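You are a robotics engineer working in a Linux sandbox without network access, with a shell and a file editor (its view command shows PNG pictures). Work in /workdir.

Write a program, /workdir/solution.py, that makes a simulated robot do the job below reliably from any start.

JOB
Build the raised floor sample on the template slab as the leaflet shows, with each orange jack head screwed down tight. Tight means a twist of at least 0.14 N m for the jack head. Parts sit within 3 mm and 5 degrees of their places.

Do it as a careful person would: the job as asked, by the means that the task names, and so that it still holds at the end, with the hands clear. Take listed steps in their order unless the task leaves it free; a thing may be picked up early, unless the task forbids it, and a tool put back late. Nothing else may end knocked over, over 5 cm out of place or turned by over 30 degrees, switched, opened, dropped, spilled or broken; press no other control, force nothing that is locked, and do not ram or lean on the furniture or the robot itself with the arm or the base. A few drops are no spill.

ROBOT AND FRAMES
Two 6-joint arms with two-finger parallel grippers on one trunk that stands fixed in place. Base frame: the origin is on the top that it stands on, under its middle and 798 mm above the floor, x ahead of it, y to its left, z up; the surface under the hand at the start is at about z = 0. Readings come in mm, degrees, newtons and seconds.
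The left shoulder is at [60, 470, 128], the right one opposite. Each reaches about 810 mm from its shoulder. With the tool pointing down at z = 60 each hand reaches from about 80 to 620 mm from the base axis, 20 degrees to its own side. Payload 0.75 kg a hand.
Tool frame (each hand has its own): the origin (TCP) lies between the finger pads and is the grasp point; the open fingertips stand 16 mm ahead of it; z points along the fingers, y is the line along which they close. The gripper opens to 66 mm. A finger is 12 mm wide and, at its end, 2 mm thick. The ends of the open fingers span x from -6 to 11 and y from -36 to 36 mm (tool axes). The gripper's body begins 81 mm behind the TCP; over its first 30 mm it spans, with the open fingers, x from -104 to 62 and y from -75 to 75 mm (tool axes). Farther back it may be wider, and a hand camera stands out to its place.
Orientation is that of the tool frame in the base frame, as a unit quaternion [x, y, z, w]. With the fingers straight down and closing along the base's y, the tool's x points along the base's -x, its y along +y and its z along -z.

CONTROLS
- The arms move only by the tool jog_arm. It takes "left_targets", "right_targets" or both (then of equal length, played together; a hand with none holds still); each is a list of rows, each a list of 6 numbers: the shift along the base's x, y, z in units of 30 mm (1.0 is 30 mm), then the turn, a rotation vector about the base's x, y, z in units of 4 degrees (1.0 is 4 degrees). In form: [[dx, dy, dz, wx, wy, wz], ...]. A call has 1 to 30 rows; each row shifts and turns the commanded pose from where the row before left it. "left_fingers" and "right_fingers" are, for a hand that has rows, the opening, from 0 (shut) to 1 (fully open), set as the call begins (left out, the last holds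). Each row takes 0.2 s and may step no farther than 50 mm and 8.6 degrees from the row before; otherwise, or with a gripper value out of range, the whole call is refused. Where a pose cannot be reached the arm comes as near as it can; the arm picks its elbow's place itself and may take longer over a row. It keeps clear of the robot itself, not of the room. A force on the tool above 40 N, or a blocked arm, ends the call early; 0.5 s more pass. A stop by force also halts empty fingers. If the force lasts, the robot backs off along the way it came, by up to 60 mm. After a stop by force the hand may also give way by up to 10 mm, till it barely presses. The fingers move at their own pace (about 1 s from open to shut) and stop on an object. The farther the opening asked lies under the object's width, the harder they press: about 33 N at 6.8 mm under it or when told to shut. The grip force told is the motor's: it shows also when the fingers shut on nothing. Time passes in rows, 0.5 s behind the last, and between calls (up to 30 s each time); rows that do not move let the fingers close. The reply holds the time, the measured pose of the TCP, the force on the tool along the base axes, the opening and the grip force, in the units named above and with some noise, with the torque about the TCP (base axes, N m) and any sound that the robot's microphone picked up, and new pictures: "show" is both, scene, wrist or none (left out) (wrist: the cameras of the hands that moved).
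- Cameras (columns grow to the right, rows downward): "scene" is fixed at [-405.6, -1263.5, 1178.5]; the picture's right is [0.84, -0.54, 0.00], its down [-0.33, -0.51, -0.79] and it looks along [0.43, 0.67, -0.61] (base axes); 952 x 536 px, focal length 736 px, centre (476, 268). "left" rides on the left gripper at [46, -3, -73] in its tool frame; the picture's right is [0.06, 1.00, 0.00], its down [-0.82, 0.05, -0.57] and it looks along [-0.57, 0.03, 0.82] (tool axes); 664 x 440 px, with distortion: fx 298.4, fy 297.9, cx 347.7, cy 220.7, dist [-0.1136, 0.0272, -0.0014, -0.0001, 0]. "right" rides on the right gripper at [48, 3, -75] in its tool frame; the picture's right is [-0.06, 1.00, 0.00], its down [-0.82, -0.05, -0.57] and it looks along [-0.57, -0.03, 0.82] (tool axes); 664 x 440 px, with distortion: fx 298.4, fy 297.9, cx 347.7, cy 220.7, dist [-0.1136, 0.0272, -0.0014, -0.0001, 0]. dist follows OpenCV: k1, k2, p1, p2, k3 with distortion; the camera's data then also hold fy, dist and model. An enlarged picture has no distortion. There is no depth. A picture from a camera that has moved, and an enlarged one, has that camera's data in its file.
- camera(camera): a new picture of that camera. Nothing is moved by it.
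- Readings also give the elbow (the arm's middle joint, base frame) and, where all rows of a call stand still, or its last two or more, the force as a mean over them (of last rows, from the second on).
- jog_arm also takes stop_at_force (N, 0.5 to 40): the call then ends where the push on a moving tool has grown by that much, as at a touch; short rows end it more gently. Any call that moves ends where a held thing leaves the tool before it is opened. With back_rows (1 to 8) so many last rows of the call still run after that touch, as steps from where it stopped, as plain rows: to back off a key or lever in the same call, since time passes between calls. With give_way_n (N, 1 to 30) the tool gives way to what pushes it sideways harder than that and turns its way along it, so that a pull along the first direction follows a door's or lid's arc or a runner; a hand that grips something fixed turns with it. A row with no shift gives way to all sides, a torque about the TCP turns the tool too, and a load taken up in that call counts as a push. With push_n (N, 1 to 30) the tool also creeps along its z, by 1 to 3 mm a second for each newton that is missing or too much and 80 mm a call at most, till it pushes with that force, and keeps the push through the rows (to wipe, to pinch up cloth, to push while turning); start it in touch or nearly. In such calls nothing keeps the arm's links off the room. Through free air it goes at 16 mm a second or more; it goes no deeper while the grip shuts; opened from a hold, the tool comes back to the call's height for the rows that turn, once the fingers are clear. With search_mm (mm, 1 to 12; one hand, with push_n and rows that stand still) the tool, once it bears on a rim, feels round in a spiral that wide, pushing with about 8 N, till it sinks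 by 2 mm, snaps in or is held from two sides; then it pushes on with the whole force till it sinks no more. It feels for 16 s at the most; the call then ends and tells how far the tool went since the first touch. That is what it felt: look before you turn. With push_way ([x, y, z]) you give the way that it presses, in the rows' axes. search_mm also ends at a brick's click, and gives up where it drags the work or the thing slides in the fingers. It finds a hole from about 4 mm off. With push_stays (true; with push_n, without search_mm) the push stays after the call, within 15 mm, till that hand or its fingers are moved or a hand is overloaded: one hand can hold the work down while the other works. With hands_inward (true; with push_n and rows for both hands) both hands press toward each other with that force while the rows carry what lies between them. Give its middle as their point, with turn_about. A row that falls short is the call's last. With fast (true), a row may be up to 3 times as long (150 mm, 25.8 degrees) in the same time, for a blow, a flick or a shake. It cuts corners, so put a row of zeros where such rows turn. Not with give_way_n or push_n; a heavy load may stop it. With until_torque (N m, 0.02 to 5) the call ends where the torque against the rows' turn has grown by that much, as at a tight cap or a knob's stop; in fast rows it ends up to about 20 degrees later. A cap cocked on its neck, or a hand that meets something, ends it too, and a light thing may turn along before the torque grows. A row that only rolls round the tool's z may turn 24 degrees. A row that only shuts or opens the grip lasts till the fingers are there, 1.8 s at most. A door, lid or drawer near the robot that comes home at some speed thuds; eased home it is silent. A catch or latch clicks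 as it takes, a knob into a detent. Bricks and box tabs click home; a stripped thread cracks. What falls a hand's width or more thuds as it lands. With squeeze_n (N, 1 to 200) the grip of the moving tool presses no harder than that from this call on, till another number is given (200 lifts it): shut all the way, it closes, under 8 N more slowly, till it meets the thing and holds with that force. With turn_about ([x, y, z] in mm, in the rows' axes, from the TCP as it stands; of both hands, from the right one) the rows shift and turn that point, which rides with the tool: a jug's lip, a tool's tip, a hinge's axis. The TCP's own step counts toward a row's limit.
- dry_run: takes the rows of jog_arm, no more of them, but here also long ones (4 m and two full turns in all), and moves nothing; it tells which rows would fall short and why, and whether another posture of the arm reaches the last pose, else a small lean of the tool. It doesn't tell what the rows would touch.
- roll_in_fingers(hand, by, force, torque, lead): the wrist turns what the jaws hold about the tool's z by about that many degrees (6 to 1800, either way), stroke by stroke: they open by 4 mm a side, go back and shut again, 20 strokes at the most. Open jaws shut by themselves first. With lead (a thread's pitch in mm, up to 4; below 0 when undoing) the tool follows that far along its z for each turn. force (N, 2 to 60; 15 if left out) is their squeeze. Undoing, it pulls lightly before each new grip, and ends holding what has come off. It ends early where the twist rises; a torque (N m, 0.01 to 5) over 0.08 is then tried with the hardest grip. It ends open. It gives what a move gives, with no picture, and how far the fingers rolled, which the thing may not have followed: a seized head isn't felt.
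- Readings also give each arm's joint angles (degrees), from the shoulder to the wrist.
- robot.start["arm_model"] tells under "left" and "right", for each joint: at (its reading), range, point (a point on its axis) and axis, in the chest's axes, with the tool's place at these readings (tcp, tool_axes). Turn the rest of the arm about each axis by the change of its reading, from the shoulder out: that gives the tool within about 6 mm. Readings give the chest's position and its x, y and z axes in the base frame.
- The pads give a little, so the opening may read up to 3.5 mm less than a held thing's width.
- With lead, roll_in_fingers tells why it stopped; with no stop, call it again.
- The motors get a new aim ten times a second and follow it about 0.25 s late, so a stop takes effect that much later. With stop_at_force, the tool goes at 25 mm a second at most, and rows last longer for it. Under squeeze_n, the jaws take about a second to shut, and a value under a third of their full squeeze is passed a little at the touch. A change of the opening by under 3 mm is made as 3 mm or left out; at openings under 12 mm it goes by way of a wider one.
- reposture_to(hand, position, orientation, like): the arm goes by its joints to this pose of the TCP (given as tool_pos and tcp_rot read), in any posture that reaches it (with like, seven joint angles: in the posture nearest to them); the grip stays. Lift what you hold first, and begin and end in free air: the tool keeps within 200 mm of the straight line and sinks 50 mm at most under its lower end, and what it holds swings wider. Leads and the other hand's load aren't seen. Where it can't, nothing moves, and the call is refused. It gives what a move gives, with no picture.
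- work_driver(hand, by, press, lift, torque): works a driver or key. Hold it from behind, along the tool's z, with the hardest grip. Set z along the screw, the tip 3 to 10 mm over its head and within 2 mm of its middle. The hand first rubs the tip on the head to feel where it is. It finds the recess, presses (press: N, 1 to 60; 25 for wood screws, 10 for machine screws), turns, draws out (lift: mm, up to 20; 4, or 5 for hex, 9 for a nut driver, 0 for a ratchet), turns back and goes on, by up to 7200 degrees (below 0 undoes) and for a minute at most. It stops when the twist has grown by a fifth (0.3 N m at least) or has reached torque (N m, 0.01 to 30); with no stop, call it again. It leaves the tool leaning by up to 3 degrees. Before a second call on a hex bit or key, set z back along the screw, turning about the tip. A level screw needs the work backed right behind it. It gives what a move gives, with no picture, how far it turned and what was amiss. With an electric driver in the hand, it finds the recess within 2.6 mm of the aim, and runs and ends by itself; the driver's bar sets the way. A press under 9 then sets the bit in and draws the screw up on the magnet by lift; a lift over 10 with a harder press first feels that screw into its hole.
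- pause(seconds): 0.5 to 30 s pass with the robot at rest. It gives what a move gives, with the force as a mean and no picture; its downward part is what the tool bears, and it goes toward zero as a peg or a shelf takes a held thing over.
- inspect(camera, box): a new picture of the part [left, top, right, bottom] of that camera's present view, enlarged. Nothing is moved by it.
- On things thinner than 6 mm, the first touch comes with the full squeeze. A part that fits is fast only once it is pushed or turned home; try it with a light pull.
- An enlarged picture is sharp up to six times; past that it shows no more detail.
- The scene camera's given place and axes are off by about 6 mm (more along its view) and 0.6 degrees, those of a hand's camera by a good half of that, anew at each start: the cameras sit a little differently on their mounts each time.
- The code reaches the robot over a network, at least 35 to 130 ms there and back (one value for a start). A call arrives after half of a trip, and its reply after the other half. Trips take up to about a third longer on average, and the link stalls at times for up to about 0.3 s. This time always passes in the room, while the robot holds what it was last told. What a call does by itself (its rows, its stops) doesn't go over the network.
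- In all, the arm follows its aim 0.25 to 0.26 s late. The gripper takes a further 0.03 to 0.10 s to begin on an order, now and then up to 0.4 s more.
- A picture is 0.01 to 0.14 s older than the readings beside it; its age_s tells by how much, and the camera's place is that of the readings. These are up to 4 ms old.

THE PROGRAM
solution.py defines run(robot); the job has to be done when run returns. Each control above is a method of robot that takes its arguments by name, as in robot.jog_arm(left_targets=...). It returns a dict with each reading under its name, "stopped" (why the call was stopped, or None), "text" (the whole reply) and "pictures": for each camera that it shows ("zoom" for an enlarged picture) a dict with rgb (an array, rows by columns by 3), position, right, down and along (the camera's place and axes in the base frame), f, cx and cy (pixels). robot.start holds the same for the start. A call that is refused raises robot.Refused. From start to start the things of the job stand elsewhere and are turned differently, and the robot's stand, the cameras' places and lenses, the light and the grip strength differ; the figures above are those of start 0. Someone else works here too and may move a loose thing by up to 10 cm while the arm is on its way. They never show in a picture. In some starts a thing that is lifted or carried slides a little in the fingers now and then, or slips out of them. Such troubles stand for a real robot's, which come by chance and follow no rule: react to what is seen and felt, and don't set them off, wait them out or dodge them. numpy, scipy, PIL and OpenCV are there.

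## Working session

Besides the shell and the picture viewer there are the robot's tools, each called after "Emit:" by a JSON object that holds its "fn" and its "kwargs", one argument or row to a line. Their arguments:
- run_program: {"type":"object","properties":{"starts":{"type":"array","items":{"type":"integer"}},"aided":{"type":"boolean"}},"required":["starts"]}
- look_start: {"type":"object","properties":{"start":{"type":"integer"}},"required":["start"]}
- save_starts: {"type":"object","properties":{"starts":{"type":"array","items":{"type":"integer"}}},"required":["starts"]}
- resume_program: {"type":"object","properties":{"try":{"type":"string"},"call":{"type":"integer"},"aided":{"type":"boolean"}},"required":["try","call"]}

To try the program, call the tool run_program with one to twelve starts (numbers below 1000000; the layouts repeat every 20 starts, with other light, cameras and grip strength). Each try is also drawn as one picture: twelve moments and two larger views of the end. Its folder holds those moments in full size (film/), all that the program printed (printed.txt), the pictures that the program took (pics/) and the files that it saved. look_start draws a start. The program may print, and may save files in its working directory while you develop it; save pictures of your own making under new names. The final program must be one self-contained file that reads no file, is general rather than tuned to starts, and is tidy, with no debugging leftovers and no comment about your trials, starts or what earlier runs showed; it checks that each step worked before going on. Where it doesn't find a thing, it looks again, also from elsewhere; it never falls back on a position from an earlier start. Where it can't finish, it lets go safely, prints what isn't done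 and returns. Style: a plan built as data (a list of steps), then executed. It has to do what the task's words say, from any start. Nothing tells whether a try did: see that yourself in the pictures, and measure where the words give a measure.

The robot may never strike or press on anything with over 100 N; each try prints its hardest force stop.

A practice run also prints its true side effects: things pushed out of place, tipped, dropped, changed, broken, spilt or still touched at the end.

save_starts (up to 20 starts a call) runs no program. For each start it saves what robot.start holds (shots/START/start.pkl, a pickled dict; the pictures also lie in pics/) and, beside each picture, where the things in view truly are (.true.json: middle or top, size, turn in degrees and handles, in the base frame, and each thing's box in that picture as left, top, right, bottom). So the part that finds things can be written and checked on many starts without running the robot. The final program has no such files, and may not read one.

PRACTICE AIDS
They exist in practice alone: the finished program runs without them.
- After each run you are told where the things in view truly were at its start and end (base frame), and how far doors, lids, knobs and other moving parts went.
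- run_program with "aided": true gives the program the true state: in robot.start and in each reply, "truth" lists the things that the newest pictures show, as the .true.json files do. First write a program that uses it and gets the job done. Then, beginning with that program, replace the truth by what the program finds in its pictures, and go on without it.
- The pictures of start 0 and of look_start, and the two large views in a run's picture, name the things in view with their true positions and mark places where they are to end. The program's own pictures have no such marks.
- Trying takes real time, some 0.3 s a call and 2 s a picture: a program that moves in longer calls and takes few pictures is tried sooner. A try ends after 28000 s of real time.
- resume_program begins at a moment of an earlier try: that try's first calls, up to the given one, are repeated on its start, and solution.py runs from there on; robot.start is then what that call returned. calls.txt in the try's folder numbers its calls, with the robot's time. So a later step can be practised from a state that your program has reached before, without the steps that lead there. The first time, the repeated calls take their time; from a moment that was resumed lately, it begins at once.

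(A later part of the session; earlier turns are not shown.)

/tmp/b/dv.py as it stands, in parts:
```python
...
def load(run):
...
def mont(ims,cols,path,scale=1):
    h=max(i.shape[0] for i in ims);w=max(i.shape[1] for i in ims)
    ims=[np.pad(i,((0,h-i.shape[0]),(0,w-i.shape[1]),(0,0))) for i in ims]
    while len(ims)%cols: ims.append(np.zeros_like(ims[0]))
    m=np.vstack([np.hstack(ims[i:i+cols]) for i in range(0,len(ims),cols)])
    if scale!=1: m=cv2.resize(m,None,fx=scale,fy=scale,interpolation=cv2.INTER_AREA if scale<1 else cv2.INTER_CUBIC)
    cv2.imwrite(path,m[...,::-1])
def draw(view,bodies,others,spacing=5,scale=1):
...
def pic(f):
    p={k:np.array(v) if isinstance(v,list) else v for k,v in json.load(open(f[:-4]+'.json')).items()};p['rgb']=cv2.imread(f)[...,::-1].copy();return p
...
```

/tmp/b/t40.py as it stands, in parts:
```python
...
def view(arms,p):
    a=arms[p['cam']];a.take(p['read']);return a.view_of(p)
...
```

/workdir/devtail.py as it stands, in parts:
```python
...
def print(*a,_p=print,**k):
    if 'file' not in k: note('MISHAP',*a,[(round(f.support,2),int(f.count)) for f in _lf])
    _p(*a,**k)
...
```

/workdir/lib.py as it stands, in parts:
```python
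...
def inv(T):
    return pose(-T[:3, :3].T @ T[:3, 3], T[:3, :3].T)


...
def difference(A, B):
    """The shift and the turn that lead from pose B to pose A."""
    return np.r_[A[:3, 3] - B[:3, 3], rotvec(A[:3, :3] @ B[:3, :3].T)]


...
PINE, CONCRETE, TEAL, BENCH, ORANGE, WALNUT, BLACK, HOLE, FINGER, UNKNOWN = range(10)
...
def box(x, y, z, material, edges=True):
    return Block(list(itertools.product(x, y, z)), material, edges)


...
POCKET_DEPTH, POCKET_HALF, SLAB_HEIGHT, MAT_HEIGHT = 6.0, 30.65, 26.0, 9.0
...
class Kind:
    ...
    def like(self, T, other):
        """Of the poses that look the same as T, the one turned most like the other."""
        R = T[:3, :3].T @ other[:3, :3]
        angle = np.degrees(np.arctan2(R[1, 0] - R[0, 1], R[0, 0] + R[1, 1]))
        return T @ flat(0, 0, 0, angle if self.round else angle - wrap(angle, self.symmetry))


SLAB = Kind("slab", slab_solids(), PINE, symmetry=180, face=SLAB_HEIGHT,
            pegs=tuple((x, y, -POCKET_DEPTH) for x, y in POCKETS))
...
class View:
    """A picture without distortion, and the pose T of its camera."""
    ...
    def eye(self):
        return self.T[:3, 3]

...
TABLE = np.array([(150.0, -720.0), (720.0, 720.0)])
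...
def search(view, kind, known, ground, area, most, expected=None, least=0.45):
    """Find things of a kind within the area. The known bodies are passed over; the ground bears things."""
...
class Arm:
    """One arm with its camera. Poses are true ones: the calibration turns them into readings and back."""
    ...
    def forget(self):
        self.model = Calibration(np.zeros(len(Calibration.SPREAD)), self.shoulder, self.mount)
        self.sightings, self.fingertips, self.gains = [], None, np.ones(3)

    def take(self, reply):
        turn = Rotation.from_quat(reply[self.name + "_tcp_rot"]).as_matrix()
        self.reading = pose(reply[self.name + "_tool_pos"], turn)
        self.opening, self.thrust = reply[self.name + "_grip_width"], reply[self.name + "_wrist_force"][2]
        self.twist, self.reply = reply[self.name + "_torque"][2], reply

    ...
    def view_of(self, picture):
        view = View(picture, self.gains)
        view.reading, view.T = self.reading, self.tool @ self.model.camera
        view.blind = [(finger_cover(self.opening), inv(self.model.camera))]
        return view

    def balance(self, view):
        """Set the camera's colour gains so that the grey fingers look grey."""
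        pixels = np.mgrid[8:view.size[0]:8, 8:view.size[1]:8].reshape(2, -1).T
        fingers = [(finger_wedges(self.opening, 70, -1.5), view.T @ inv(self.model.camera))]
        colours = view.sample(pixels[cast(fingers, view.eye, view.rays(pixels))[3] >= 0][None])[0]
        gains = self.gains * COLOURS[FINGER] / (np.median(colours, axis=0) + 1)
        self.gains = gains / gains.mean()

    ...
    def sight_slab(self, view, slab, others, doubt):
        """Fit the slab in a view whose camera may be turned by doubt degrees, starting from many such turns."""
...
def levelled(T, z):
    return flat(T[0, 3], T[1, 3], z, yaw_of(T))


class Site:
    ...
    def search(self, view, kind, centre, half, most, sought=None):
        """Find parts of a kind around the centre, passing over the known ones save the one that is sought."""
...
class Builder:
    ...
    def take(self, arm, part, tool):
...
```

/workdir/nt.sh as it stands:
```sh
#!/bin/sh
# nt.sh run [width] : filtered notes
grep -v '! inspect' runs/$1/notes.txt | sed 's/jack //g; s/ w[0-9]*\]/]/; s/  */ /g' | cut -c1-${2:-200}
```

```bash
cd /workdir; cat src/h_job.py
```

```text
# ---------------------------------------------------------------- the job

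# Poses of a hand as x, y (from the slab, y toward its own side), z, yaw (toward the other side) and lean.
OVERVIEWS = [(350, 330, 330, 90, 0), (300, 200, 330, 60, 0), (420, 250, 300, 110, 10)]
GAUGING = [(-15, 130, 150, 90, 8), (-15, 130, 150, 15, 8), (-15, 130, 150, 150, 8), (-75, 170, 210, 50, 0),
           (-115, 130, 120, 40, 20), (55, 150, 130, 110, 10)]
SURVEYS = ([(115, 280, 290, 0, 0), (-45, 330, 320, 0, 0), (45, 560, 330, 90, 0), (45, 410, 330, 90, 0)],
           [(0, 250, 330, 90, 0), (-70, 80, 300, 10, 0), (-110, 250, 300, 0, -10), (130, 450, 300, 0, 10),
            (120, 480, 300, 140, 0), (45, 660, 330, 90, 0)])
PARKING = (230, 430, 300, 20, 0)

ATTEMPTS, TIME_LIMIT = 9, 3000


@dataclass
class Step:
    action: str
    kind: Kind = SLAB
    place: tuple = None

    def __str__(self):
        return f"{self.action} {self.kind.name}" + (f" at {self.place[:2]}" if self.place else "")


PLAN = ([Step("gauge")]
        + [Step("set", FOOT, (x, y, 0)) for y in (95, -95) for x in (60, -60)]
        + [Step(action, HEAD, (x, y, 0)) for y in (-95, 95) for x in (60, -60) for action in ("set", "screw")]
        + [Step("set", BATTEN, (x, 0, 90)) for x in (60, -60)]
        + [Step("set", BOARD, (0, y, 0)) for y in (28.5, -28.5)]
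        + [Step("check", BOARD, (0, 28.5, 0))])


def open_places(site, kind):
    return [step.place for step in PLAN if step.action == "set" and step.kind is kind and not site.at(kind, step.place)]


def stance(arm, spot, origin=np.eye(4)):
    x, y, z, yaw, lean = spot
    return arm.within_reach(pointing((origin[0, 3] + x, origin[1, 3] + arm.side * y, z), -arm.side * yaw, lean))


def stepped_back(tool, kind):
    """The pose from which the camera sees the near end of a long part, too."""
    return shifted(tool, unit(tool[:3, 0] * (1, 1, 0)) * 80 * kind.long)


@dataclass
class Hold:
    """A part in a hand, with its pose in the tool frame."""
    arm: Arm
    part: Part
    T: np.ndarray

    def follow(self):
        self.part.T = self.arm.tool @ self.T


class Builder:
    def __init__(self, robot):
        self.arms, self.mishaps = [Arm(robot, "right"), Arm(robot, "left")], (Mishap, robot.Refused)
        self.site, self.hold, self.goal = None, None, None
        self.busy, self.surveys = list(self.arms), list(SURVEYS)

    @property
    def time(self):
        return max(arm.reply["time_s"] for arm in self.arms)

    @property
    def busy_first(self):
        return sorted(self.arms, key=lambda arm: arm not in self.busy)

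    # ---- getting about

    def travel(self, arm, goal, opening=None):
        """Take the hand and its load to the goal over all that is in the way, with the other hand parked."""
        for other in [other for other in self.busy if other is not arm]:
            self.park(other)
        self.busy, self.goal = [arm], goal
        self.fly(arm, goal, opening)

    def park(self, arm):
        self.fly(arm, stance(arm, PARKING), FULL_OPENING)

    def fly(self, arm, goal, opening):
        start, top = arm.tool, 140.0
        load = self.hold if self.hold and self.hold.arm is arm else None
        if self.site:
            points = [HAND_BODY, finger_points(arm.opening)]
            if load:
                corners = load.part.kind.corners
                points.append(apply(load.T, lattice(*zip(corners.min(0), corners.max(0)))))
            relief, points = Relief(self.site.bodies(load and load.part), 15.0), np.vstack(points)
            relief.heights = np.maximum(relief.heights, CLUTTER_HEIGHT - 10)
            way = [start] + [arm.model.tool(reading) for reading in arm.readings(arm.reading, goal, 15)]
            top = max(T[2, 3] + HEADROOM - relief.clearance(apply(T, points)) for T in way)
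        poses = []
        if norm(difference(goal, start) * (1, 1, 0, 2, 2, 2)) > 25:
            rise, fall = top + 10 - start[2, 3], top - goal[2, 3]
            poses += [raised(start, height) for height in (30, rise) if 0 < height <= rise]
            poses += [raised(goal, max(fall, 15))]
        arm.move(*map(arm.within_reach, poses + [goal]), pace=35 if load else 45, rest=1, opening=opening)

    # ---- finding things

    def find_slab(self, arm):
        """A view of the slab from a hand whose errors aren't known yet, and the slab's pose by that view."""
        mat = [([box(*TABLE.T, (0, MAT_HEIGHT), TEAL, False)], np.eye(4))]
        for spot in OVERVIEWS:
            self.travel(arm, stance(arm, spot), FULL_OPENING)
            arm.balance(arm.look())
            view = arm.look()
            for find in search(view, SLAB, [], mat, np.array([(200.0, -320.0), (520.0, 320.0)]), 2, least=0.3):
                slab = levelled(SLAB.like(find.T, np.eye(4)), MAT_HEIGHT + SLAB_HEIGHT)
                sighting, found = arm.sight_slab(view, slab, mat, 6)
                if found.support > 0.55 and found.count > 40:
                    return sighting, slab
        raise Mishap("the slab isn't found")

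    def gauge(self, _step):
        """Calibrate both arms on the slab, which also fixes where the slab is."""
        self.site = slab = None
        for arm in self.arms:
            arm.forget()
            sighting, seen = self.find_slab(arm)
            slab = seen if slab is None else slab
            arm.sightings.append(sighting)
            for spot in GAUGING:
                slab = self.adjust(arm, slab)
                self.travel(arm, stance(arm, spot, slab))
                if arm.fingertips is None:
                    arm.sight_fingers(arm.look(apply(arm.tool, FINGERTIP), 34))
                    arm.calibrate(slab)
                sighting, found = arm.sight_slab(arm.look(), slab, [(GROUND, slab)], 6 if len(arm.sightings) < 3 else 3)
                if found.support > 0.55:
                    arm.sightings.append(sighting)
            slab = self.adjust(arm, slab)
            if len(arm.sightings) < 5 or arm.fingertips is None:
                raise Mishap(f"the {arm.name} camera didn't see the slab or the fingers well enough")
        self.site = Site(slab)

    def adjust(self, arm, slab):
        """Calibrate an arm; the first arm's base says where the slab is."""
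        arm.calibrate(slab)
        if arm is self.arms[0]:
            slab = levelled(inv(arm.model.base) @ slab, slab[2, 3])
            arm.calibrate(slab)
        return slab

    def survey(self, spots):
        """Look over the table with both hands and list the parts that are still missing."""
        site, finds = self.site, []

        def missing(kind):
            return len(site.loose(kind)) < len(open_places(site, kind))

        for arm in self.busy_first:
            for spot in spots:
                self.travel(arm, stance(arm, spot, site.slab.T), FULL_OPENING)
                view = arm.look()
                finds += [(find, view.eye) for kind in filter(missing, LAYERS[1:])
                          for find in site.search(view, kind, view.eye + 60 * view.T[:3, 2], 380, 4)]
        for find, eye in sorted(finds, key=lambda pair: -site.credit(pair[0])):
            if missing(find.kind) and site.credit(find) > 0.55:
                site.parts.append(Part(find.kind, find.T, find.middle - eye))

    def spot(self, arm, part, half, least):
        """Look for a part around where it was; tells whether it is seen."""
        view = arm.look()
        finds = [find for find in self.site.search(view, part.kind, part.middle, half, 3, part)
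                 if find.score > least and find.support > 0.45 or find.support > 0.65]
        if finds:
            best = max(finds, key=lambda find: find.score + find.support - norm(find.middle - part.middle) / 1000)
            part.T, part.sight = part.kind.like(best.T, part.T), best.middle - view.eye
        return bool(finds)

    def refind(self, arm, part):
        """Look for a part from higher up and from two sides; one that isn't seen is struck off the list."""
        for yaw in (heading_of(part.middle - arm.shoulder), -arm.side * 100):
            position = np.r_[part.middle[:2], 270] - about_z(yaw) @ (60, 0, 0)
            self.travel(arm, arm.within_reach(pointing(position, yaw)), FULL_OPENING)
            if self.spot(arm, part, 230, 0.58):
                return
        self.site.parts.remove(part)
        self.site.phantoms.append(part.middle)
        raise Mishap(f"a {part.kind.name} isn't where it was")

    # ---- setting parts

    def choose(self, kind, place):
        """The way to bring a part to the place, or else to lay one so that it can be brought."""
        site = self.site
        places = [place] + [other for other in open_places(site, kind) if other != place]
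        while len(site.loose(kind)) < len(places) and self.surveys:
            self.survey(self.surveys.pop(0))
        if len(site.loose(kind)) >= len(places):
            self.surveys = list(SURVEYS)
        if not site.loose(kind):
            raise Mishap(f"no {kind.name} is found")
        way = allot(site, self.arms, kind, places)
        if way.part.toppled:
            way = righting(site, self.arms, way.part)
        elif way.cost == np.inf:
            way = shifting(site, self.arms, way.part)
        if way.cost == np.inf:
            self.refind(min(self.arms, key=lambda arm: norm(arm.shoulder - way.part.middle)), way.part)
            raise Mishap(f"no hand can take the {kind.name}")
        return way

    def fetch(self, kind, place):
        """Take a part for the place, looking at it from close by first."""
        for _ in range(9):
            way = self.choose(kind, place)
            arm, part = way.arm, way.part
            before = way.pick @ inv(way.grip)
            self.travel(arm, raised(way.pick, HOVER), Judge(self.site, kind, part).room(way.pick)[0])
            if not self.spot(arm, part, 130, 0.5):
                self.site.failures.append(way.pick)
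                self.refind(arm, part)
                continue
            now = kind.like(part.T, before)
            if norm(difference(now, before)) < 12:
                self.take(arm, part, now @ way.grip)
                if way.put is not None:
                    return way
                self.set_down()
        raise Mishap(f"the {kind.name} doesn't stay in one place")

    def seize(self, arm, kind, tool):
        arm.descend(tool)
        arm.grip(0)
        if abs(arm.opening - kind.width) > 4:
            raise Mishap(f"the fingers missed the {kind.name}")

    def take(self, arm, part, tool):
        self.seize(arm, part.kind, tool)
        T = inv(arm.tool) @ part.T
        T[1, 3] -= apply(T, (0, 0, part.kind.hold))[1]
        self.hold = Hold(arm, part, T)
        arm.rise(36)
        if part.kind.long:
            self.examine(arm.look())

    def examine(self, view):
        """See how the part lies in the fingers, where it may have slid or swung; tells whether it is seen."""
        hold, kind = self.hold, self.hold.part.kind
        hold.follow()
        tool, others = hold.arm.tool, self.site.bodies(hold.part)
        T, support = refit(view, kind, hold.part.T, others, 2, 3, 3, 5)
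        if support < 0.62:
            guesses = [tool @ pose((0, 0, slide), about_y(swing)) @ hold.T for slide in (0, 8) for swing in (-9, 0, 9)]
            T, support = likeliest([(T, support + 0.08)] + [refit(view, kind, G, others, 4, 6, 3, 10) for G in guesses])
        if support > 0.5:
            hold.T, hold.part.T = inv(tool) @ T, T
        return support > 0.5

    def insert(self, way, place):
        """Bring the held part into its seat, measuring part and seat in one picture before each try."""
        arm, hold, kind = way.arm, self.hold, way.part.kind
        turned = way.put @ inv(way.grip)
        hold.T = kind.like(hold.T, inv(way.grip))
        aside = (self.site.slab.T[:3, 3] - turned[:3, 3]) * (1, 1, 0) * kind.long
        for _ in range(4):
            self.travel(arm, stepped_back(shifted(turned, aside + UP * (kind.depth + 28)) @ inv(hold.T), kind))
            view = arm.look()
            if not self.examine(view):
                raise Mishap(f"the {kind.name} has shifted in the fingers")
            correction = self.site.locate(view, hold.part)
            tool = inv(correction) @ kind.like(self.site.seat(kind, place), turned) @ inv(hold.T)
            left = arm.lower(tool, kind.depth, kind.push, max(kind.sockets[-1][0], 30))
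            if left < kind.drop and (left < 3 or not self.examine(arm.look()) or tilt_of(hold.part.T) < 2.5):
                return
            arm.rise(kind.depth + 36)
        raise Mishap(f"the {kind.name} doesn't go into its seat")

    def release(self):
        arm, part = self.hold.arm, self.hold.part
        self.hold.follow()
        self.hold = None
        arm.move(raised(arm.command, 4))
        arm.grip(part.kind.width + part.kind.slack)
        arm.rise(HOVER)

    def measure(self, arm, part, *guesses):
        """Find a part on the slab from where the hand is, starting from these poses; tells whether it is seen."""
        before, view = self.site.slab.T, arm.look()
        view.T = self.site.locate(view, part) @ view.T
        slide, others = self.site.slab.T @ inv(before), self.site.bodies(part)
        T, support = likeliest(refit(view, part.kind, slide @ T, others, 3, 2, 2, 6) for T in guesses)
        if support > 0.45:
            part.T = part.kind.like(T, part.T)
        return support > 0.45

    def press(self, part):
        """Push a part that sticks on its pegs down with the shut fingers, toward its higher end."""
        kind = part.kind
        along = kind.sockets[-1][0] * np.clip(np.degrees(part.T[2, 0]) / 2, -0.7, 0.7)
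        top = apply(part.T, (along, 0, kind.solids[0].corners[:, 2].max()))
        arm, tool = reaching(self.site, self.busy_first, part, top + UP * FINGERTIP[2], 35)
        tool = pose(top, tool[:3, :3]) @ pose(-FINGERTIP)
        self.travel(arm, raised(tool, 30), 0)
        arm.grip(0)
        arm.lower(raised(tool, -kind.depth), kind.depth, 12)
        arm.rise(45)

    def settle(self, part, place):
        """See whether a part sits in its place, pressing a long one home if it sticks."""
        kind, arm, part.place = part.kind, part.way.arm, None
        for tries in range(4):
            if kind.long or tries:
                self.travel(arm, stepped_back(raised(part.way.put, HOVER + 10 * tries), kind), FULL_OPENING)
            seat = kind.like(self.site.seat(kind, place), part.T)
            if not self.measure(arm, part, seat, part.T):
                continue
            miss = difference(part.T, kind.like(self.site.seat(kind, place), part.T))
            if norm(miss[:2]) > 3.5 or abs(miss[5]) > 3.5:
                return False
            if miss[2] < 2 and tilt_of(part.T) < (1.5 if kind.long else 4):
                part.place = place
                return True
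            if not kind.long or tries == 3:
                return False
            self.press(part)
        return False

    def set(self, step):
        """Bring a part to its place and see that it sits there."""
        way = self.fetch(step.kind, step.place)
        way.part.way = way
        self.insert(way, step.place)
        self.release()
        if not self.calm(self.settle, way.part, step.place):
            raise Mishap(f"the {step.kind.name} doesn't sit in its place")

    def check(self, step):
        """See that a part still sits in its place, and set it again if it doesn't."""
        part = self.site.at(step.kind, step.place)
        if not (part and self.calm(self.settle, part, step.place)):
            self.set(step)

    def screw(self, step):
        """Screw a jack head down stroke by stroke till it is tight, and see that it has gone the whole way."""
        part = self.site.at(HEAD, step.place)
        arm, tool, sweep = winding(self.site, self.busy_first, part)
        _, lookout = reaching(self.site, [arm], part, tool[:3, 3], 10)

        def home():
            return raised(self.site.seat(HEAD, step.place), -THREAD_LENGTH)

        def thread_left():
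            self.travel(arm, raised(lookout, HOVER - 8), FULL_OPENING)
            if not self.measure(arm, part, *(raised(home(), share * THREAD_LENGTH) for share in (0, 0.5, 1))):
                raise Mishap("the jack head isn't seen in its place")
            return part.T[2, 3] - home()[2, 3]

        left, tight = thread_left(), False
        for _ in range(2 + 1300 // sweep):
            grasp = pose(apply(home(), (0, 0, HEAD.hold + max(left, 0) - 2)), tool[:3, :3])
            arm.move(arm.within_reach(raised(grasp, 42)))
            self.seize(arm, HEAD, grasp)
            turned, tight = arm.stroke(sweep)
            arm.grip(FULL_OPENING)
            arm.rise(HOVER)
            left -= turned / 360 * THREAD_PITCH
            if tight or left < -2.5:
                break
        if thread_left() > 2.5 or not tight:
            raise Mishap("the jack head isn't down tight")

    # ---- mishaps

    def recover(self):
        """Free the hand that was at work, and find what it had again."""
        arm, hold = self.busy[0], self.hold
        if hold and abs(arm.opening - hold.part.kind.width) < 5:
            return self.set_down()
        self.hold = None
        if hold:
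            hold.follow()
            self.site.let_fall(hold.part)
        arm.grip(arm.opening + 2 * GAP)
        arm.rise(HOVER)
        if hold:
            self.refind(arm, hold.part)

    def set_down(self):
        """Put the held part on the mat."""
        arm, part = self.hold.arm, self.hold.part
        self.hold.follow()
        cost, tool = setting_down(self.site, arm, part, self.hold.T)
        if cost == np.inf:
            tool = raised(arm.tool, -Relief(self.site.bodies(part)).clearance(apply(part.T, part.kind.corners)))
        self.travel(arm, raised(tool, 28))
        arm.lower(raised(tool, -6), 6, 3.5)
        self.release()

    def attempt(self, step):
        """Do a step, with a few more tries after mishaps; tells whether it is done."""
        if self.site:
            self.site.failures.clear()
        for tries in range(ATTEMPTS):
            try:
                if tries:
                    self.recover()
                getattr(self, step.action)(step)
                return True
            except self.mishaps as mishap:
                self.heed(mishap)
            if self.time > TIME_LIMIT:
                break
        self.calm(self.recover)
        return False

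    def calm(self, action, *arguments):
        """Do an action, and again if it meets a mishap."""
        for _ in range(3):
            try:
                return action(*arguments)
            except self.mishaps as mishap:
                self.heed(mishap)

    def heed(self, mishap):
        print(mishap)
        self.surveys = list(SURVEYS)
        if self.site:
            self.site.failures.append(self.goal)


def run(robot):
    builder = Builder(robot)
    for index, step in enumerate(PLAN):
        if not builder.attempt(step):
            print("Not done: " + "; ".join(map(str, PLAN[index:])))
            break
    for arm in builder.busy_first:
        builder.calm(builder.park, arm)
```

```bash
cd /workdir; cat devtail.py; cat dv.py; cat mkres.py; cat t40.py
```

```text
# ================= dev harness
import time as wall, pickle, base64, zlib, traceback, sys
np.set_printoptions(suppress=True,precision=1,linewidth=220)
LOG=[];_f=None;MAXCALLS=1800;MAXWALL=5400;MAXSTOPS=10;STOPS=[];T0=wall.time();NOW=[0.];RESUME=None;UNTIL=99;BASE=0
class Watchdog(BaseException): pass
def note(*a):
    global _f
    if _f is None: _f=open('notes.txt','w')
    print('[%d t%.0f w%.0f]'%(BASE+len(LOG),NOW[0],wall.time()-T0),*[round(float(x),2) if isinstance(x,(float,np.floating)) else x for x in a],file=_f,flush=True)
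class Logged:
    def __init__(s,robot): s._r=robot;s.start=robot.start;s.Refused=robot.Refused
    def __getattr__(s,name):
        f=getattr(s._r,name)
        def call(**k):
            if len(LOG)>MAXCALLS or len(STOPS)>MAXSTOPS or wall.time()-T0>MAXWALL: raise Watchdog()
            w=wall.time();r=f(**k);NOW[0]=r.get('time_s',NOW[0])
            if 'force' in str(r.get('stopped')): STOPS.append(1)
            d={a:b for a,b in r.items() if a not in('pictures','arm_model')};d['wall']=wall.time()-w
            LOG.append((BASE+len(LOG)+1,name,k,d,{c:{a:b for a,b in p.items() if a!='rgb'} for c,p in r.get('pictures',{}).items()}))
            e={k:v for k,v in r.items() if k not in('stopped','text','time_s','pictures','truth','chest position','chest axes') and not k.startswith(('left_','right_')) and 'allow a turn' not in k}
            if name!='inspect' and (r.get('stopped') or e): note('   !',name,r.get('stopped'),e)
            return r
        return call
def P6(T): return np.r_[T[:3,3],tilt_of(T),yaw_of(T)]
def spy(owner,name,after,before=None):
    f=getattr(owner,name) if owner else globals()[name]
    def g(*a,**k):
        if before: before(*a,**k)
        r=f(*a,**k)
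        if after: after(r,*a,**k)
        return r
    setattr(owner,name,g) if owner else globals().__setitem__(name,g)
def lean(T): return 180-tilt_of(T)
spy(Arm,'sight_slab',lambda r,a,*_:note('  slab',a.name,r[1].support,int(r[1].count)))
spy(Arm,'sight_fingers',lambda r,a,*_:note('  fingers',r.support,difference(r.M,np.eye(4))[:3]))
spy(Builder,'gauge',lambda r,b,*_:[note('cal',a.name,a.model.values,'n',len(a.sightings),'slab',P6(b.site.slab.T)) for a in b.arms])
spy(Builder,'survey',lambda r,b,*_:note('  has',sum(p.place is None for p in b.site.parts),' | '.join('%s %s t%d'%(p.kind.name[-6:],p.middle[:2].round(),tilt_of(p.T)) for p in b.site.parts if p.place is None)))
spy(Site,'search',lambda r,s,v,k,*_:note('   search',k.name,' | '.join('%.2f(%.2f) %s t%d'%(f.score,f.support,f.middle.round(),tilt_of(f.T)) for f in r if f.score>.45)))
spy(None,'allot',lambda w,*_:note('  way',w.cost,w.arm.name,P6(w.part.T),'lean',lean(w.pick),lean(w.put),'yaw',round(wrap(yaw_of(w.pick)+180)),round(wrap(yaw_of(w.put)+180)),'grip',w.grip[:3,3],'leeway',w.arm.leeway(w.pick),w.arm.leeway(w.put)))
spy(None,'righting',lambda w,*_:note('  righting',w.cost,w.arm.name,'lean',lean(w.pick),lean(w.grip)))
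spy(None,'shifting',lambda w,*_:note('  shifting',w.cost,w.arm.name))
spy(None,'reaching',lambda r,*_:note('  reaching',r[0].name,P6(r[1])))
spy(None,'setting_down',lambda r,s,a,p,h:note('  setting_down',r[0],r[1] is not None and (P6(r[1]@h),lean(r[1]))))
spy(Arm,'descend',lambda r,a,g:note('  down',difference(a.tool,g),'F',a.thrust))
spy(Builder,'take',lambda r,b,a,*_:note('  took',a.opening,a.reply[a.name+'_gripper_force']))
_ex=[0]
spy(Builder,'examine',lambda r,b,v:note('  held',r,difference(inv(_ex[0])@b.hold.T,np.eye(4)),'w',b.hold.arm.opening),lambda b,v:_ex.__setitem__(0,b.hold.T))
_in=[0]
spy(None,'refit',lambda r,v,k,T,*_:_in[0] or note('    refit',k.name,r[1],difference(r[0],T)))
spy(None,'search',lambda *a,**k:_in.__setitem__(0,0),lambda *a,**k:_in.__setitem__(0,1))
_lf=[]
spy(None,'fit',lambda r,*a,**k:(_lf.append(r),_lf.__setitem__(slice(None),_lf[-2:])))
spy(Site,'locate',lambda r,s,v,p:note('    locate',[(round(f.support,2),int(f.count)) for f in _lf],'slab',P6(s.slab.T),'corr',np.r_[apply(r,p.middle)-p.middle,rotvec(r)]),lambda *a:_lf.clear())
_hist=[]
spy(Arm,'jog',lambda r,a,*_,**k:_hist.append((a.tool,a.thrust)))
spy(Arm,'lower',lambda r,a,g,*_:note('  lower',r,' '.join('%.1f,%.1f,%.1f,%.1f:%.0f'%(*difference(T,g)[[0,1,2,5]],F) for T,F in _hist[-14:])),lambda *a:_hist.clear())
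spy(Builder,'measure',lambda r,b,a,p,*g:note('  measured',r,p.kind.name,P6(inv(b.site.slab.T)@p.T)))
spy(None,'winding',lambda r,*_:note('  winding',r[0].name,P6(r[1]),r[2]))
_tw=[]
spy(Arm,'turn',lambda r,a,ang,**k:_tw.append('%d:%.2f,%.0f,%.1f'%(a.reply[a.name+'_joint angles'][6],a.twist,a.thrust,a.tool[2,3])))
spy(Arm,'stroke',lambda r,a,*_:note('  stroke',r[0],r[1],'w',a.opening,' '.join(_tw)),lambda a,*_:(_tw.clear(),_tw.append('z%.1f'%a.tool[2,3])))
spy(Builder,'press',None,lambda *a:note('  press'))
spy(Builder,'set_down',None,lambda *a:note('  set_down'))
spy(Builder,'refind',None,lambda *a:note('  refind'))
def print(*a,_p=print,**k):
    if 'file' not in k: note('MISHAP',*a,[(round(f.support,2),int(f.count)) for f in _lf])
    _p(*a,**k)
def snapshot(b):
    return dict(arms=[(a.model.values,a.mount,a.aim,a.gains,{k:v for k,v in a.lens.items() if k!='rgb'}) for a in b.arms],busy=[b.arms.index(a) for a in b.busy],
                ground=b.site.ground[1],slab=b.site.slab.T,parts=[(LAYERS.index(p.kind),p.T,p.sight,p.place,p.way and (b.arms.index(p.way.arm),p.way.put)) for p in b.site.parts],call=BASE+len(LOG))
def restore(b,s):
    for a,(v,m,aim,g,lens) in zip(b.arms,s['arms']): a.mount=m;a.model=Calibration(v,a.shoulder,m);a.aim=aim;a.gains=g
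    b.busy=[b.arms[i] for i in s['busy']];b.site=Site(s['ground']);b.site.slab.T=s['slab'];b.site.parts=[Part(LAYERS[k],T,si,pl,w and Way(0,arm=b.arms[w[0]],put=w[1])) for k,T,si,pl,w in s['parts']]
SNAPS={};_attempt=Builder.attempt
def attempt(b,step):
    global BASE
    i=[s is step for s in PLAN].index(True)
    if RESUME:
        if i<RESUME['step']: return True
        if i==RESUME['step']: restore(b,RESUME);BASE=RESUME['call']
    if i>=UNTIL: return True
    if b.site: SNAPS[i]=dict(snapshot(b),step=i)
    note('STEP',i,step);ok=_attempt(b,step)
    return ok
Builder.attempt=attempt
_run=run
def run(robot):
    if RESUME:
        robot.start['pictures']={n:dict(a[4],rgb=np.zeros((440,664,3),np.uint8)) for n,a in zip(('right','left'),RESUME['arms'])}
    try: _run(Logged(robot))
    except BaseException: print(traceback.format_exc()[-700:])
    finally:
        note('END');pickle.dump(LOG,open('log.pkl','wb'));pickle.dump(SNAPS,open('snaps.pkl','wb'))
import cv2,numpy as np,pickle,glob,json
def load(run):
    L=pickle.load(open(run+'/log.pkl','rb'))
    fs=sorted(f for f in glob.glob(run+'/pics/*.png') if not f.split('/')[-1].startswith('000'))
    js=[json.load(open(f[:-4]+'.json')) for f in fs]
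    out=[];last=None;used=set()
    for n,name,k,r,pics in L:
        if 'left_tool_pos' in r: last=r
        for c,p in pics.items():
            for i,(f,j) in enumerate(zip(fs,js)):
                if i not in used and f.endswith(c+'.png') and np.allclose(j['position'],p['position']) and abs(j['cx']-p['cx'])<.01 and abs(j.get('age_s',0)-p.get('age_s',0))<1e-6:
                    used.add(i);p=dict(p);p['rgb']=cv2.imread(f)[...,::-1].copy();p['n']=n;p['cam']=k.get('camera',c);p['read']=last;p['file']=f;out.append(p);break
    return L,out
def mont(ims,cols,path,scale=1):
    h=max(i.shape[0] for i in ims);w=max(i.shape[1] for i in ims)
    ims=[np.pad(i,((0,h-i.shape[0]),(0,w-i.shape[1]),(0,0))) for i in ims]
    while len(ims)%cols: ims.append(np.zeros_like(ims[0]))
    m=np.vstack([np.hstack(ims[i:i+cols]) for i in range(0,len(ims),cols)])
    if scale!=1: m=cv2.resize(m,None,fx=scale,fy=scale,interpolation=cv2.INTER_AREA if scale<1 else cv2.INTER_CUBIC)
    cv2.imwrite(path,m[...,::-1])
def draw(view,bodies,others,spacing=5,scale=1):
    import lib
    im=np.clip(view.image,0,255).astype(np.uint8).copy()
    if scale!=1: im=cv2.resize(im,None,fx=scale,fy=scale,interpolation=cv2.INTER_CUBIC)
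    e=lib.find_edges(view,bodies,others,4,spacing)
    if e is None: return im
    way,trust,_=lib.edge_terms(e,np.eye(4),np.zeros(3),1.3)
    for p,t,c in zip(e.start,trust,e.worth<.5):
        q=((p+.5)*scale-.5)*16
        cv2.circle(im,(int(q[0]),int(q[1])),20,((0,255,255) if c else (0,255,0)) if t>.4 else ((255,0,255) if c else (255,0,0)),-1,cv2.LINE_AA,4)
    return im
def tool(r,h):
    import lib
    return lib.pose(r[h+'_tool_pos'],lib.Rotation.from_quat(r[h+'_tcp_rot']).as_matrix())
def pic(f):
    p={k:np.array(v) if isinstance(v,list) else v for k,v in json.load(open(f[:-4]+'.json')).items()};p['rgb']=cv2.imread(f)[...,::-1].copy();return p
def tune(make,par,groups,steps=(.6,.3,.15,.07),width=1.2,fixed={}):
    """groups: list of dict(views,T,others,spread,pivot); coordinate descent on the shape's sizes"""
    import lib
    def score(par,keep=False):
        S=make(**par,**fixed);tot=0
        for g in groups:
            sc=max(v.f/lib.norm(v.eye-g['T'][:3,3]) for v in g['views'])
            f=lib.fit(g['views'],[(S,g['T'])],g['others'],g['spread'],g['T'][:3,3],4/sc,spacing=5)
            T=f.M@g['T']
            if keep: g['T']=T
            for v in g['views']:
                e=lib.find_edges(v,[(S,T)],g['others'],4,3)
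                if e: tot+=(e.merits*np.exp(-.5*(e.offsets/width)**2)).max(1).mean()
        return tot
    for st in steps:
        score(par,True);best=score(par)
        for rep in range(2):
          for k in par:
            for sg in(1,-1):
                moved=False
                while True:
                    q=dict(par);q[k]=round(par[k]+sg*st,3);s=score(q)
                    if s>best: best,par,moved=s,q,True
                    else: break
                if moved: break
        print(st,round(best,3),par,flush=True)
    score(par,True)
    return par
import sys,pickle,base64,zlib
s=pickle.load(open('runs/%s/snaps.pkl'%sys.argv[1],'rb'))[int(sys.argv[2])]
open('x_res.py','w').write("RESUME=pickle.loads(zlib.decompress(base64.b64decode(%r)))\nUNTIL=%s\n"%(base64.b64encode(zlib.compress(pickle.dumps(s))),sys.argv[3] if len(sys.argv)>3 else 99))
print('call',s['call'])
# offline detector test on the survey pictures of real runs
import sys,dv,pickle,json,glob,time,numpy as np
import lib; from lib import *
np.set_printoptions(suppress=True,precision=2,linewidth=220)
K={'jack foot':FOOT,'jack head':HEAD,'pine batten':BATTEN,'drilled floorboard':BOARD}
def setup(run,step=1):
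    L,P=dv.load(run);S=pickle.load(open(run+'/snaps.pkl','rb'));s=S[step]
    class R: pass
    r=R();r.start=dict(L[0][3]);r.start['pictures']={h:dv.pic(f'{run}/pics/000_{h}.png') for h in('left','right')}
    arms={}
    for h,(v,m,aim,g,lens) in zip(('right','left'),s['arms']):
        a=Arm(r,h);a.mount=m;a.model=Calibration(v,a.shoulder,m);a.gains=g;arms[h]=a
    site=Site(s['ground']);site.slab.T=s['slab'];site.parts=[Part(LAYERS[p[0]],p[1],place=p[3] if len(p)>3 else p[2]) for p in s['parts']]
    return L,P,S,arms,site
def view(arms,p):
    a=arms[p['cam']];a.take(p['read']);return a.view_of(p)
def truth(run,site):
    n=int(run.split('start')[1])%20
    t=json.load(open('shots/%d/pics/000_scene.true.json'%n));t=t if isinstance(t,list) else t['things']
    c=[e for e in t if e['name']=='template slab'][0]['centre'];M=site.slab.T@inv(flat(c[0],c[1],35))
    return [(K[e['name']],apply(M,e['centre']),e['tilt']) for e in t if e['name'] in K]
if __name__=='__main__':
  kinds=[k for k in LAYERS if k.name[-4:] in sys.argv[1].split(',')];alls=[];fp=[]
  for run in sorted(glob.glob('runs/014_*')):
    L,P,S,arms,site=setup(run);T=truth(run,site);c0=S[1]['call']
    ps=[p for p in P if p['n']>c0][:8]
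    for k in kinds:
        tr=[t for t in T if t[0] is k];tab=np.zeros((len(tr),8));false=[]
        for j,p in enumerate(ps):
            v=view(arms,p)
            for f in site.search(v,k,v.eye+60*v.T[:3,2],380,4):
                d=[norm((f.middle-t[1])[:2]) for t in tr];i=int(np.argmin(d))
                if d[i]<28: tab[i,j]=max(tab[i,j],f.score*(1 if abs(tilt_of(f.T)-tr[i][2])<25 or k is FOOT and tr[i][2]>30 else .999))
                elif f.score>.5: false.append(round(f.score,2))
        srt=-np.sort(-tab,axis=1)[:,:3];alls+=list(srt);fp+=false
        print(run[-2:],k.name[-4:],' | '.join('%s%s'%(' '.join('%2d'%(100*x) for x in r),'T' if t[2]>30 else 'B' if t[1][2]<k.middle[2]+6 else ' ') for r,t in zip(srt,tr)),'false',false,flush=True)
  alls=np.array(alls);print('mean',alls.mean(0),'min',alls.min(0),'fp',len(fp))
```

```bash
cd /workdir; ./nt.sh 017_start72 170 | grep -v refit | head -70; echo ......; ./nt.sh 017_start69 170 | grep -v refit | head -60
```

```text
[0 t0] STEP 0 gauge slab
[4 t6] slab right 0.68 88
[6 t12] fingers 0.62 [-3.7 1.5 -3.4]
[7 t12] slab right 0.72 189
[9 t17] slab right 0.72 79
[11 t23] slab right 0.69 120
[13 t28] slab right 0.75 115
[15 t30] slab right 0.65 121
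[17 t34] slab right 0.66 135
[21 t41] slab left 0.64 56
[23 t47] fingers 0.37 [-6.4 5.7 11.8]
[24 t47] slab left 0.4 83
[26 t52] fingers 0.41 [-10.3 -4.3 23.1]
[27 t52] slab left 0.79 143
[29 t59] slab left 0.82 102
[31 t65] slab left 0.8 109
[33 t67] slab left 0.73 122
[35 t71] slab left 0.69 102
[35 t71] MISHAP the left camera didn't see the slab or the fingers well enough [(0.39, 54), (0.69, 102)]
[41 t81] slab right 0.7 89
[43 t86] fingers 0.63 [-3.7 1.5 -3.4]
[44 t86] slab right 0.7 184
[46 t91] slab right 0.71 78
[48 t98] slab right 0.69 119
[50 t102] slab right 0.74 111
[52 t105] slab right 0.67 125
[54 t109] slab right 0.66 137
[58 t116] slab left 0.63 56
[60 t122] fingers 0.42 [-5.9 4.7 11.2]
[61 t122] slab left 0.39 82
[63 t128] slab left 0.32 31
[65 t134] slab left 0.31 33
[67 t139] slab left 0.55 61
[69 t143] slab left 0.68 112
[71 t148] slab left 0.54 91
[71 t148] MISHAP the left camera didn't see the slab or the fingers well enough [(0.51, 85), (0.54, 91)]
[77 t157] slab right 0.67 85
[79 t162] fingers 0.63 [-3.7 1.5 -3.4]
[80 t162] slab right 0.7 185
[82 t168] slab right 0.71 79
[84 t174] slab right 0.7 126
[86 t178] slab right 0.74 112
[88 t181] slab right 0.66 124
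[90 t185] slab right 0.69 140
[94 t192] slab left 0.64 56
[96 t198] fingers 0.37 [-6.2 5.5 11.4]
[97 t198] slab left 0.4 84
[99 t202] fingers 0.4 [-10.5 -4.7 23.3]
[100 t202] slab left 0.5 75
[102 t208] fingers 0.83 [-2. 1.5 1.7]
[103 t208] slab left 0.33 36
[105 t213] slab left 0.23 22
[107 t216] slab left 0.24 36
[109 t221] slab left 0.36 54
[109 t221] MISHAP the left camera didn't see the slab or the fingers well enough [(0.16, 30), (0.36, 54)]
[115 t231] slab right 0.68 88
[117 t236] fingers 0.59 [-3.7 1.5 -3.4]
[118 t236] slab right 0.71 194
[120 t240] slab right 0.7 77
[122 t246] slab right 0.7 125
[124 t251] slab right 0.74 112
[126 t253] slab right 0.67 125
[128 t257] slab right 0.69 143
[132 t264] slab left 0.64 57
[134 t269] fingers 0.56 [-2. 1.5 1.6]
[135 t269] slab left 0.28 56
[137 t274] slab left 0.27 50
[139 t280] slab left 0.39 38
[141 t285] slab left 0.4 55
[143 t288] slab left 0.26 47
......
[0 t0] STEP 0 gauge slab
[4 t6] slab right 0.71 86
[6 t12] fingers 0.62 [ 2.2 -0.2 -2.1]
[7 t12] slab right 0.69 171
[9 t17] slab right 0.74 79
[11 t24] slab right 0.77 127
[13 t28] slab right 0.74 118
[15 t30] slab right 0.66 124
[17 t35] slab right 0.68 138
[21 t42] slab left 0.61 61
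[23 t48] fingers 0.45 [-1.6 3.2 3. ]
[24 t48] slab left 0.32 72
[26 t53] slab left 0.19 23
[28 t59] slab left 0.34 26
[30 t64] slab left 0.6 90
[32 t68] slab left 0.43 63
[34 t73] slab left 0.39 73
[34 t73] MISHAP the left camera didn't see the slab or the fingers well enough [(0.35, 63), (0.39, 73)]
[40 t84] slab right 0.7 85
[42 t89] fingers 0.62 [ 2.2 -0.2 -2. ]
[43 t89] slab right 0.7 176
[45 t95] slab right 0.76 78
[47 t101] slab right 0.77 127
[49 t106] slab right 0.75 117
[51 t108] slab right 0.64 122
[53 t112] slab right 0.68 136
[57 t120] slab left 0.58 62
[59 t126] fingers 0.63 [-0.3 2.2 -0. ]
[60 t126] slab left 0.7 183
[62 t132] slab left 0.8 86
[64 t138] slab left 0.8 131
[66 t142] slab left 0.65 98
[68 t145] slab left 0.66 118
[70 t149] slab left 0.6 114
[70 t149] cal right [-0. 0.2 -0.4 -0.1 0.8 -3.4 0.1 -0.3 -0.7 0.2 0.1 -0. 0. 0.8 3.3 -0.1 0.2 0.1] n 6 slab [344.6 -30.4 35. 0. -0.1]
[70 t149] cal left [ 0. 0.2 0. -2.4 -1.1 -1.6 -2.7 2.4 1.2 -0. -0.2 0.5 -2.7 -0. 0.1 -0. 0.1 0.1] n 7 slab [344.6 -30.4 35. 0. -0.1]
[70 t149] STEP 1 set foot at (60, 95)
[72 t154] search foot 0.78(0.77) [504. 447. 20.] t0
[72 t154] search head 0.85(0.80) [491. 262. 34.] t0
[72 t154] search batten 0.46(0.43) [524. 43. 33.] t6
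[72 t154] search floorboard 0.77(0.77) [530. 79. 16.] t0 | 0.70(0.74) [ 529. -141. 16.] t0
[74 t160] search foot 0.82(0.82) [292. 250. 29.] t0 | 0.58(0.57) [505. 448. 18.] t1
[74 t160] search head 0.83(0.79) [303. 366. 34.] t0 | 0.78(0.68) [491. 262. 33.] t0
[74 t160] search batten 
[74 t160] search floorboard 
[76 t169] search foot 0.75(0.68) [294. 249. 28.] t0 | 0.74(0.63) [504. 446. 20.] t0
[76 t169] search head 0.83(0.76) [304. 364. 33.] t0 | 0.83(0.76) [493. 261. 32.] t0
[76 t169] search batten 0.65(0.71) [336. 140. 31.] t1
[76 t169] search floorboard 
[78 t176] search foot 0.69(0.77) [504. 446. 19.] t0 | 0.68(0.66) [293. 249. 29.] t0
[78 t176] search head 0.85(0.79) [303. 365. 35.] t1 | 0.82(0.76) [492. 261. 33.] t0 | 0.50(0.51) [522. 38. 35.] t0
[78 t176] search batten 0.61(0.76) [335. 138. 31.] t0
[78 t176] search floorboard 0.71(0.57) [531. 79. 15.] t0 | 0.51(0.50) [374. 130. 17.] t1
[81 t186] search foot 0.75(0.69) [ 437. -445. 28.] t0
[81 t186] search head 0.82(0.75) [ 528. -335. 33.] t0
[81 t186] search batten 
[81 t186] search floorboard 0.71(0.77) [ 529. -140. 16.] t0
[83 t192] search foot 0.76(0.76) [ 321. -311. 28.] t0 | 0.75(0.71) [ 439. -445. 28.] t0
[83 t192] search head 0.83(0.78) [ 297. -446. 35.] t1 | 0.77(0.73) [ 529. -335. 33.] t0
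[83 t192] search batten 0.70(0.84) [ 349. -224. 30.] t0
```

```bash
cd /workdir; for r in runs/017_*; do echo $r $(grep fingers $r/notes.txt | grep -v MISHAP | sed 's/.*fingers//' | head -6 | tr '\n' ';'); done
```

```text
runs/017_start61 0.45 [ 0.1 2.5 -6.4]; 0.65 [-2.1 -3.5 0. ];
runs/017_start62 0.64 [ 3.2 -0.2 -3.3]; 0.69 [-1.7 -1. -0.7];
runs/017_start64 0.36 [-3. -0.9 5.4]; 0.74 [-0.5 1.3 -0.7]; 0.66 [-3.9 1.7 4.5];
runs/017_start65 0.53 [ 4.4 2.7 -5.4]; 0.63 [-0.5 -0.2 -2.7];
runs/017_start66 0.64 [ 0.9 -0.7 -4.2]; 0.4 [-4.2 2.3 11.5]; 0.75 [ 0.8 -1.9 -2. ];
runs/017_start68 0.67 [-0.7 -2.4 1. ]; 0.55 [-4. -6.1 3.7];
runs/017_start69 0.62 [ 2.2 -0.2 -2.1]; 0.45 [-1.6 3.2 3. ]; 0.62 [ 2.2 -0.2 -2. ]; 0.63 [-0.3 2.2 -0. ];
runs/017_start70 0.7 [-7.3 0.1 8.6]; 0.52 [-2.6 2.4 -4.9];
runs/017_start72 0.62 [-3.7 1.5 -3.4]; 0.37 [-6.4 5.7 11.8]; 0.41 [-10.3 -4.3 23.1]; 0.63 [-3.7 1.5 -3.4]; 0.42 [-5.9 4.7 11.2]; 0.63 [-3.7 1.5 -3.4];
runs/017_start74 0.58 [-2.1 3.4 -2. ]; 0.69 [-0.2 3.5 4.3];
runs/017_start77 0.55 [-1.4 1.2 3.2]; 0.7 [-1.5 2.8 1.2];
runs/017_start78 0.58 [-4.7 0.3 0.9]; 0.7 [ 0.9 0. -1. ];
```

```bash
cd /workdir; cat > t50.py <<'E'
import dv,lib,pickle,numpy as np,cv2,re,sys
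from lib import *
ims=[]
for run,calls in (('017_start72',(23,24,26,102,134,135)),('017_start69',(23,24,59))):
    L,P=dv.load('runs/'+run)
    for p in P:
        if p['n'] in calls: ims.append(cv2.resize(p['rgb'],(664,440)))
dv.mont(ims,3,'v_a.png',.75)
E
python3 t50.py
```

```text
(no output)
```

View /workdir/v_a.png

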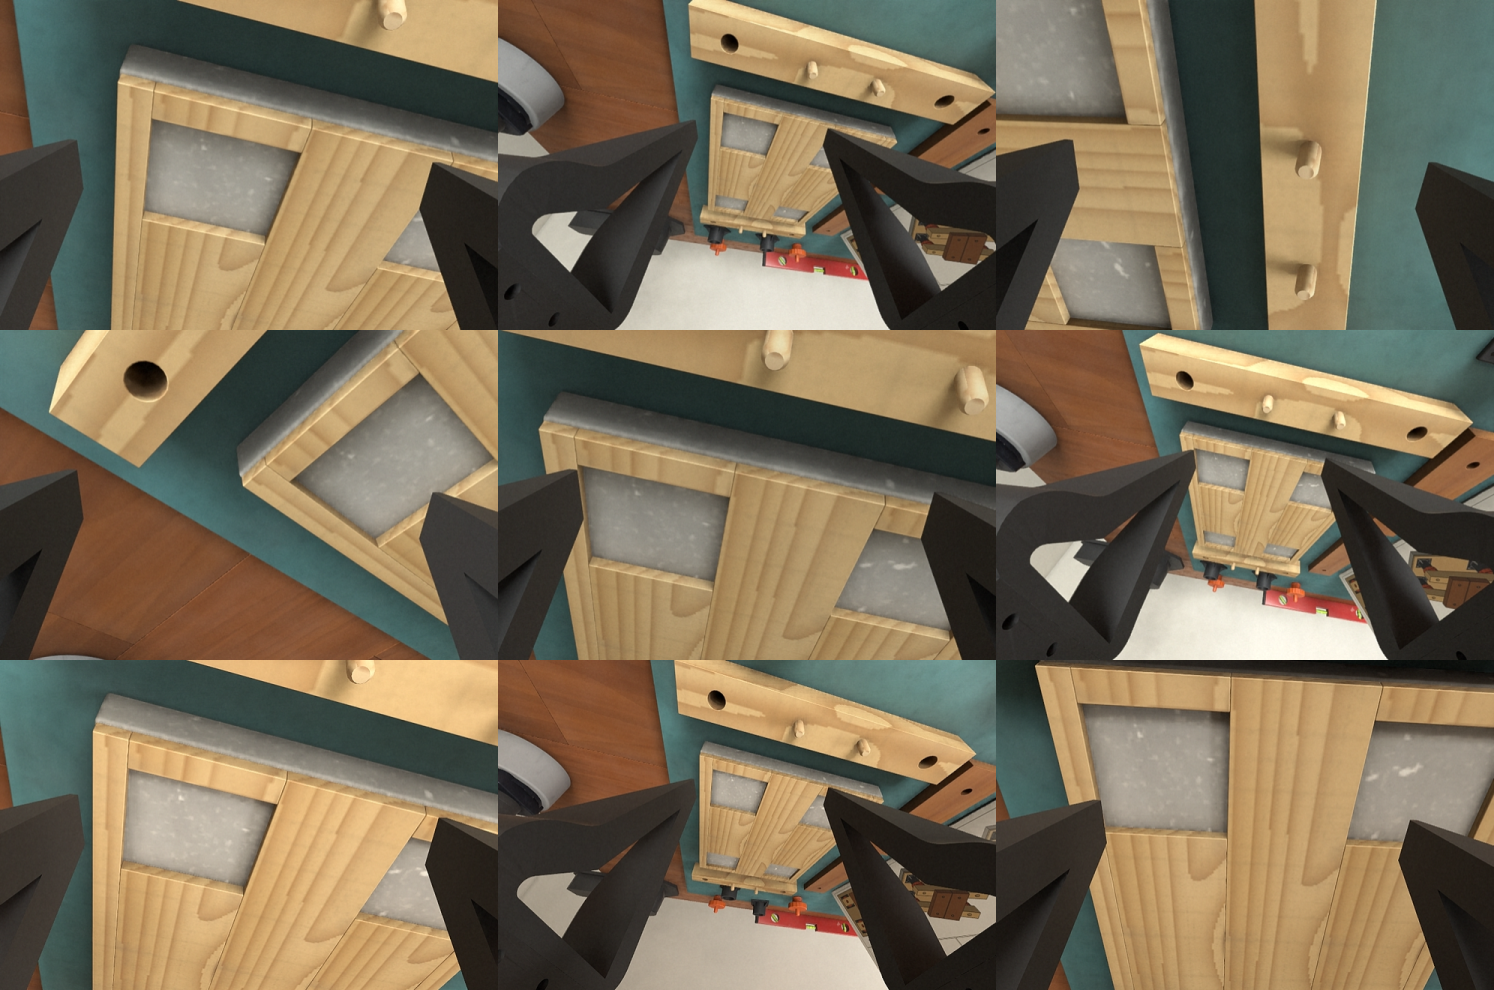

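```bash
cd /workdir; cat > t50.py <<'E'
import dv,lib,pickle,numpy as np,cv2,re,sys
from lib import *
np.set_printoptions(suppress=True,precision=2,linewidth=220)
ims=[]
for run,calls in (('017_start72',(4,21,)),('017_start69',(21,57))):
    run='runs/'+run
    L,P=dv.load(run)
    class R: pass
    r=R();r.start=dict(L[0][3]);r.start['pictures']={h:dv.pic(f'{run}/pics/000_{h}.png') for h in('left','right')}
    import json
    for p in P:
        if p['n'] in calls:
            a=Arm(r,p['cam'])
            p0=r.start['pictures'][p['cam']]
            st=pickle.load(open('shots/%d/start.pkl'%(int(run.split('start')[1])%20),'rb'))
            a.take(p['read']);a.mount=inv(a.reading)@View(p).T;a.forget()
            a.balance(a.view_of(p));view=a.view_of(p)
            mat = [([box(*TABLE.T, (0, MAT_HEIGHT), TEAL, False)], np.eye(4))]
            T0=view.T
            for find in search(view, SLAB, [], mat, np.array([(200.0, -320.0), (520.0, 320.0)]), 2, least=0.3):
                view.T=T0
                slab = levelled(SLAB.like(find.T, np.eye(4)), MAT_HEIGHT + SLAB_HEIGHT)
                s,found=a.sight_slab(view,slab,mat,6)
                print(run,p['n'],find.score,slab[:3,3],found.support,found.count,difference(T0@s.slab,np.eye(4)))
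                view.T=slab@inv(s.slab)
                ims.append(dv.draw(view,[(SLAB.solids,slab)],mat))
dv.mont(ims,2,'v_a.png',1)
E
python3 t50.py
```

```text
runs/017_start72 4 0.7373917865292358 [333.48 -86.03  35.  ] 0.6792033479327957 90.36121340897914 [333.52 -86.16  35.83  -1.22   1.57   0.81]
runs/017_start72 21 0.5715982669895927 [334.64   6.88  35.  ] 0.6353092242941134 56.586992607876674 [337.13 -67.66  41.63  -8.97  -1.69   1.22]
runs/017_start72 21 0.537998428679119 [ 331.48 -116.84   35.  ] 0.7179915686622246 71.26066318972579 [332.97 -68.32  20.11   1.99   0.74  -1.58]
runs/017_start69 21 0.5595813370246113 [339.14 -58.78  35.  ] 0.7505915747575953 81.63433967063607 [340.79 -12.54  19.39   2.52  -0.    -1.22]
runs/017_start69 21 0.5404534907670465 [342.45  61.01  35.  ] 0.607120065205029 61.428408197444845 [344.49 -12.66  41.41  -9.37  -2.39   1.4 ]
runs/017_start69 57 0.5600841943286554 [339.3  -59.19  35.  ] 0.5767691143298349 62.15263976018301 [340.73 -10.68  20.07   2.5   -0.06  -1.23]
```

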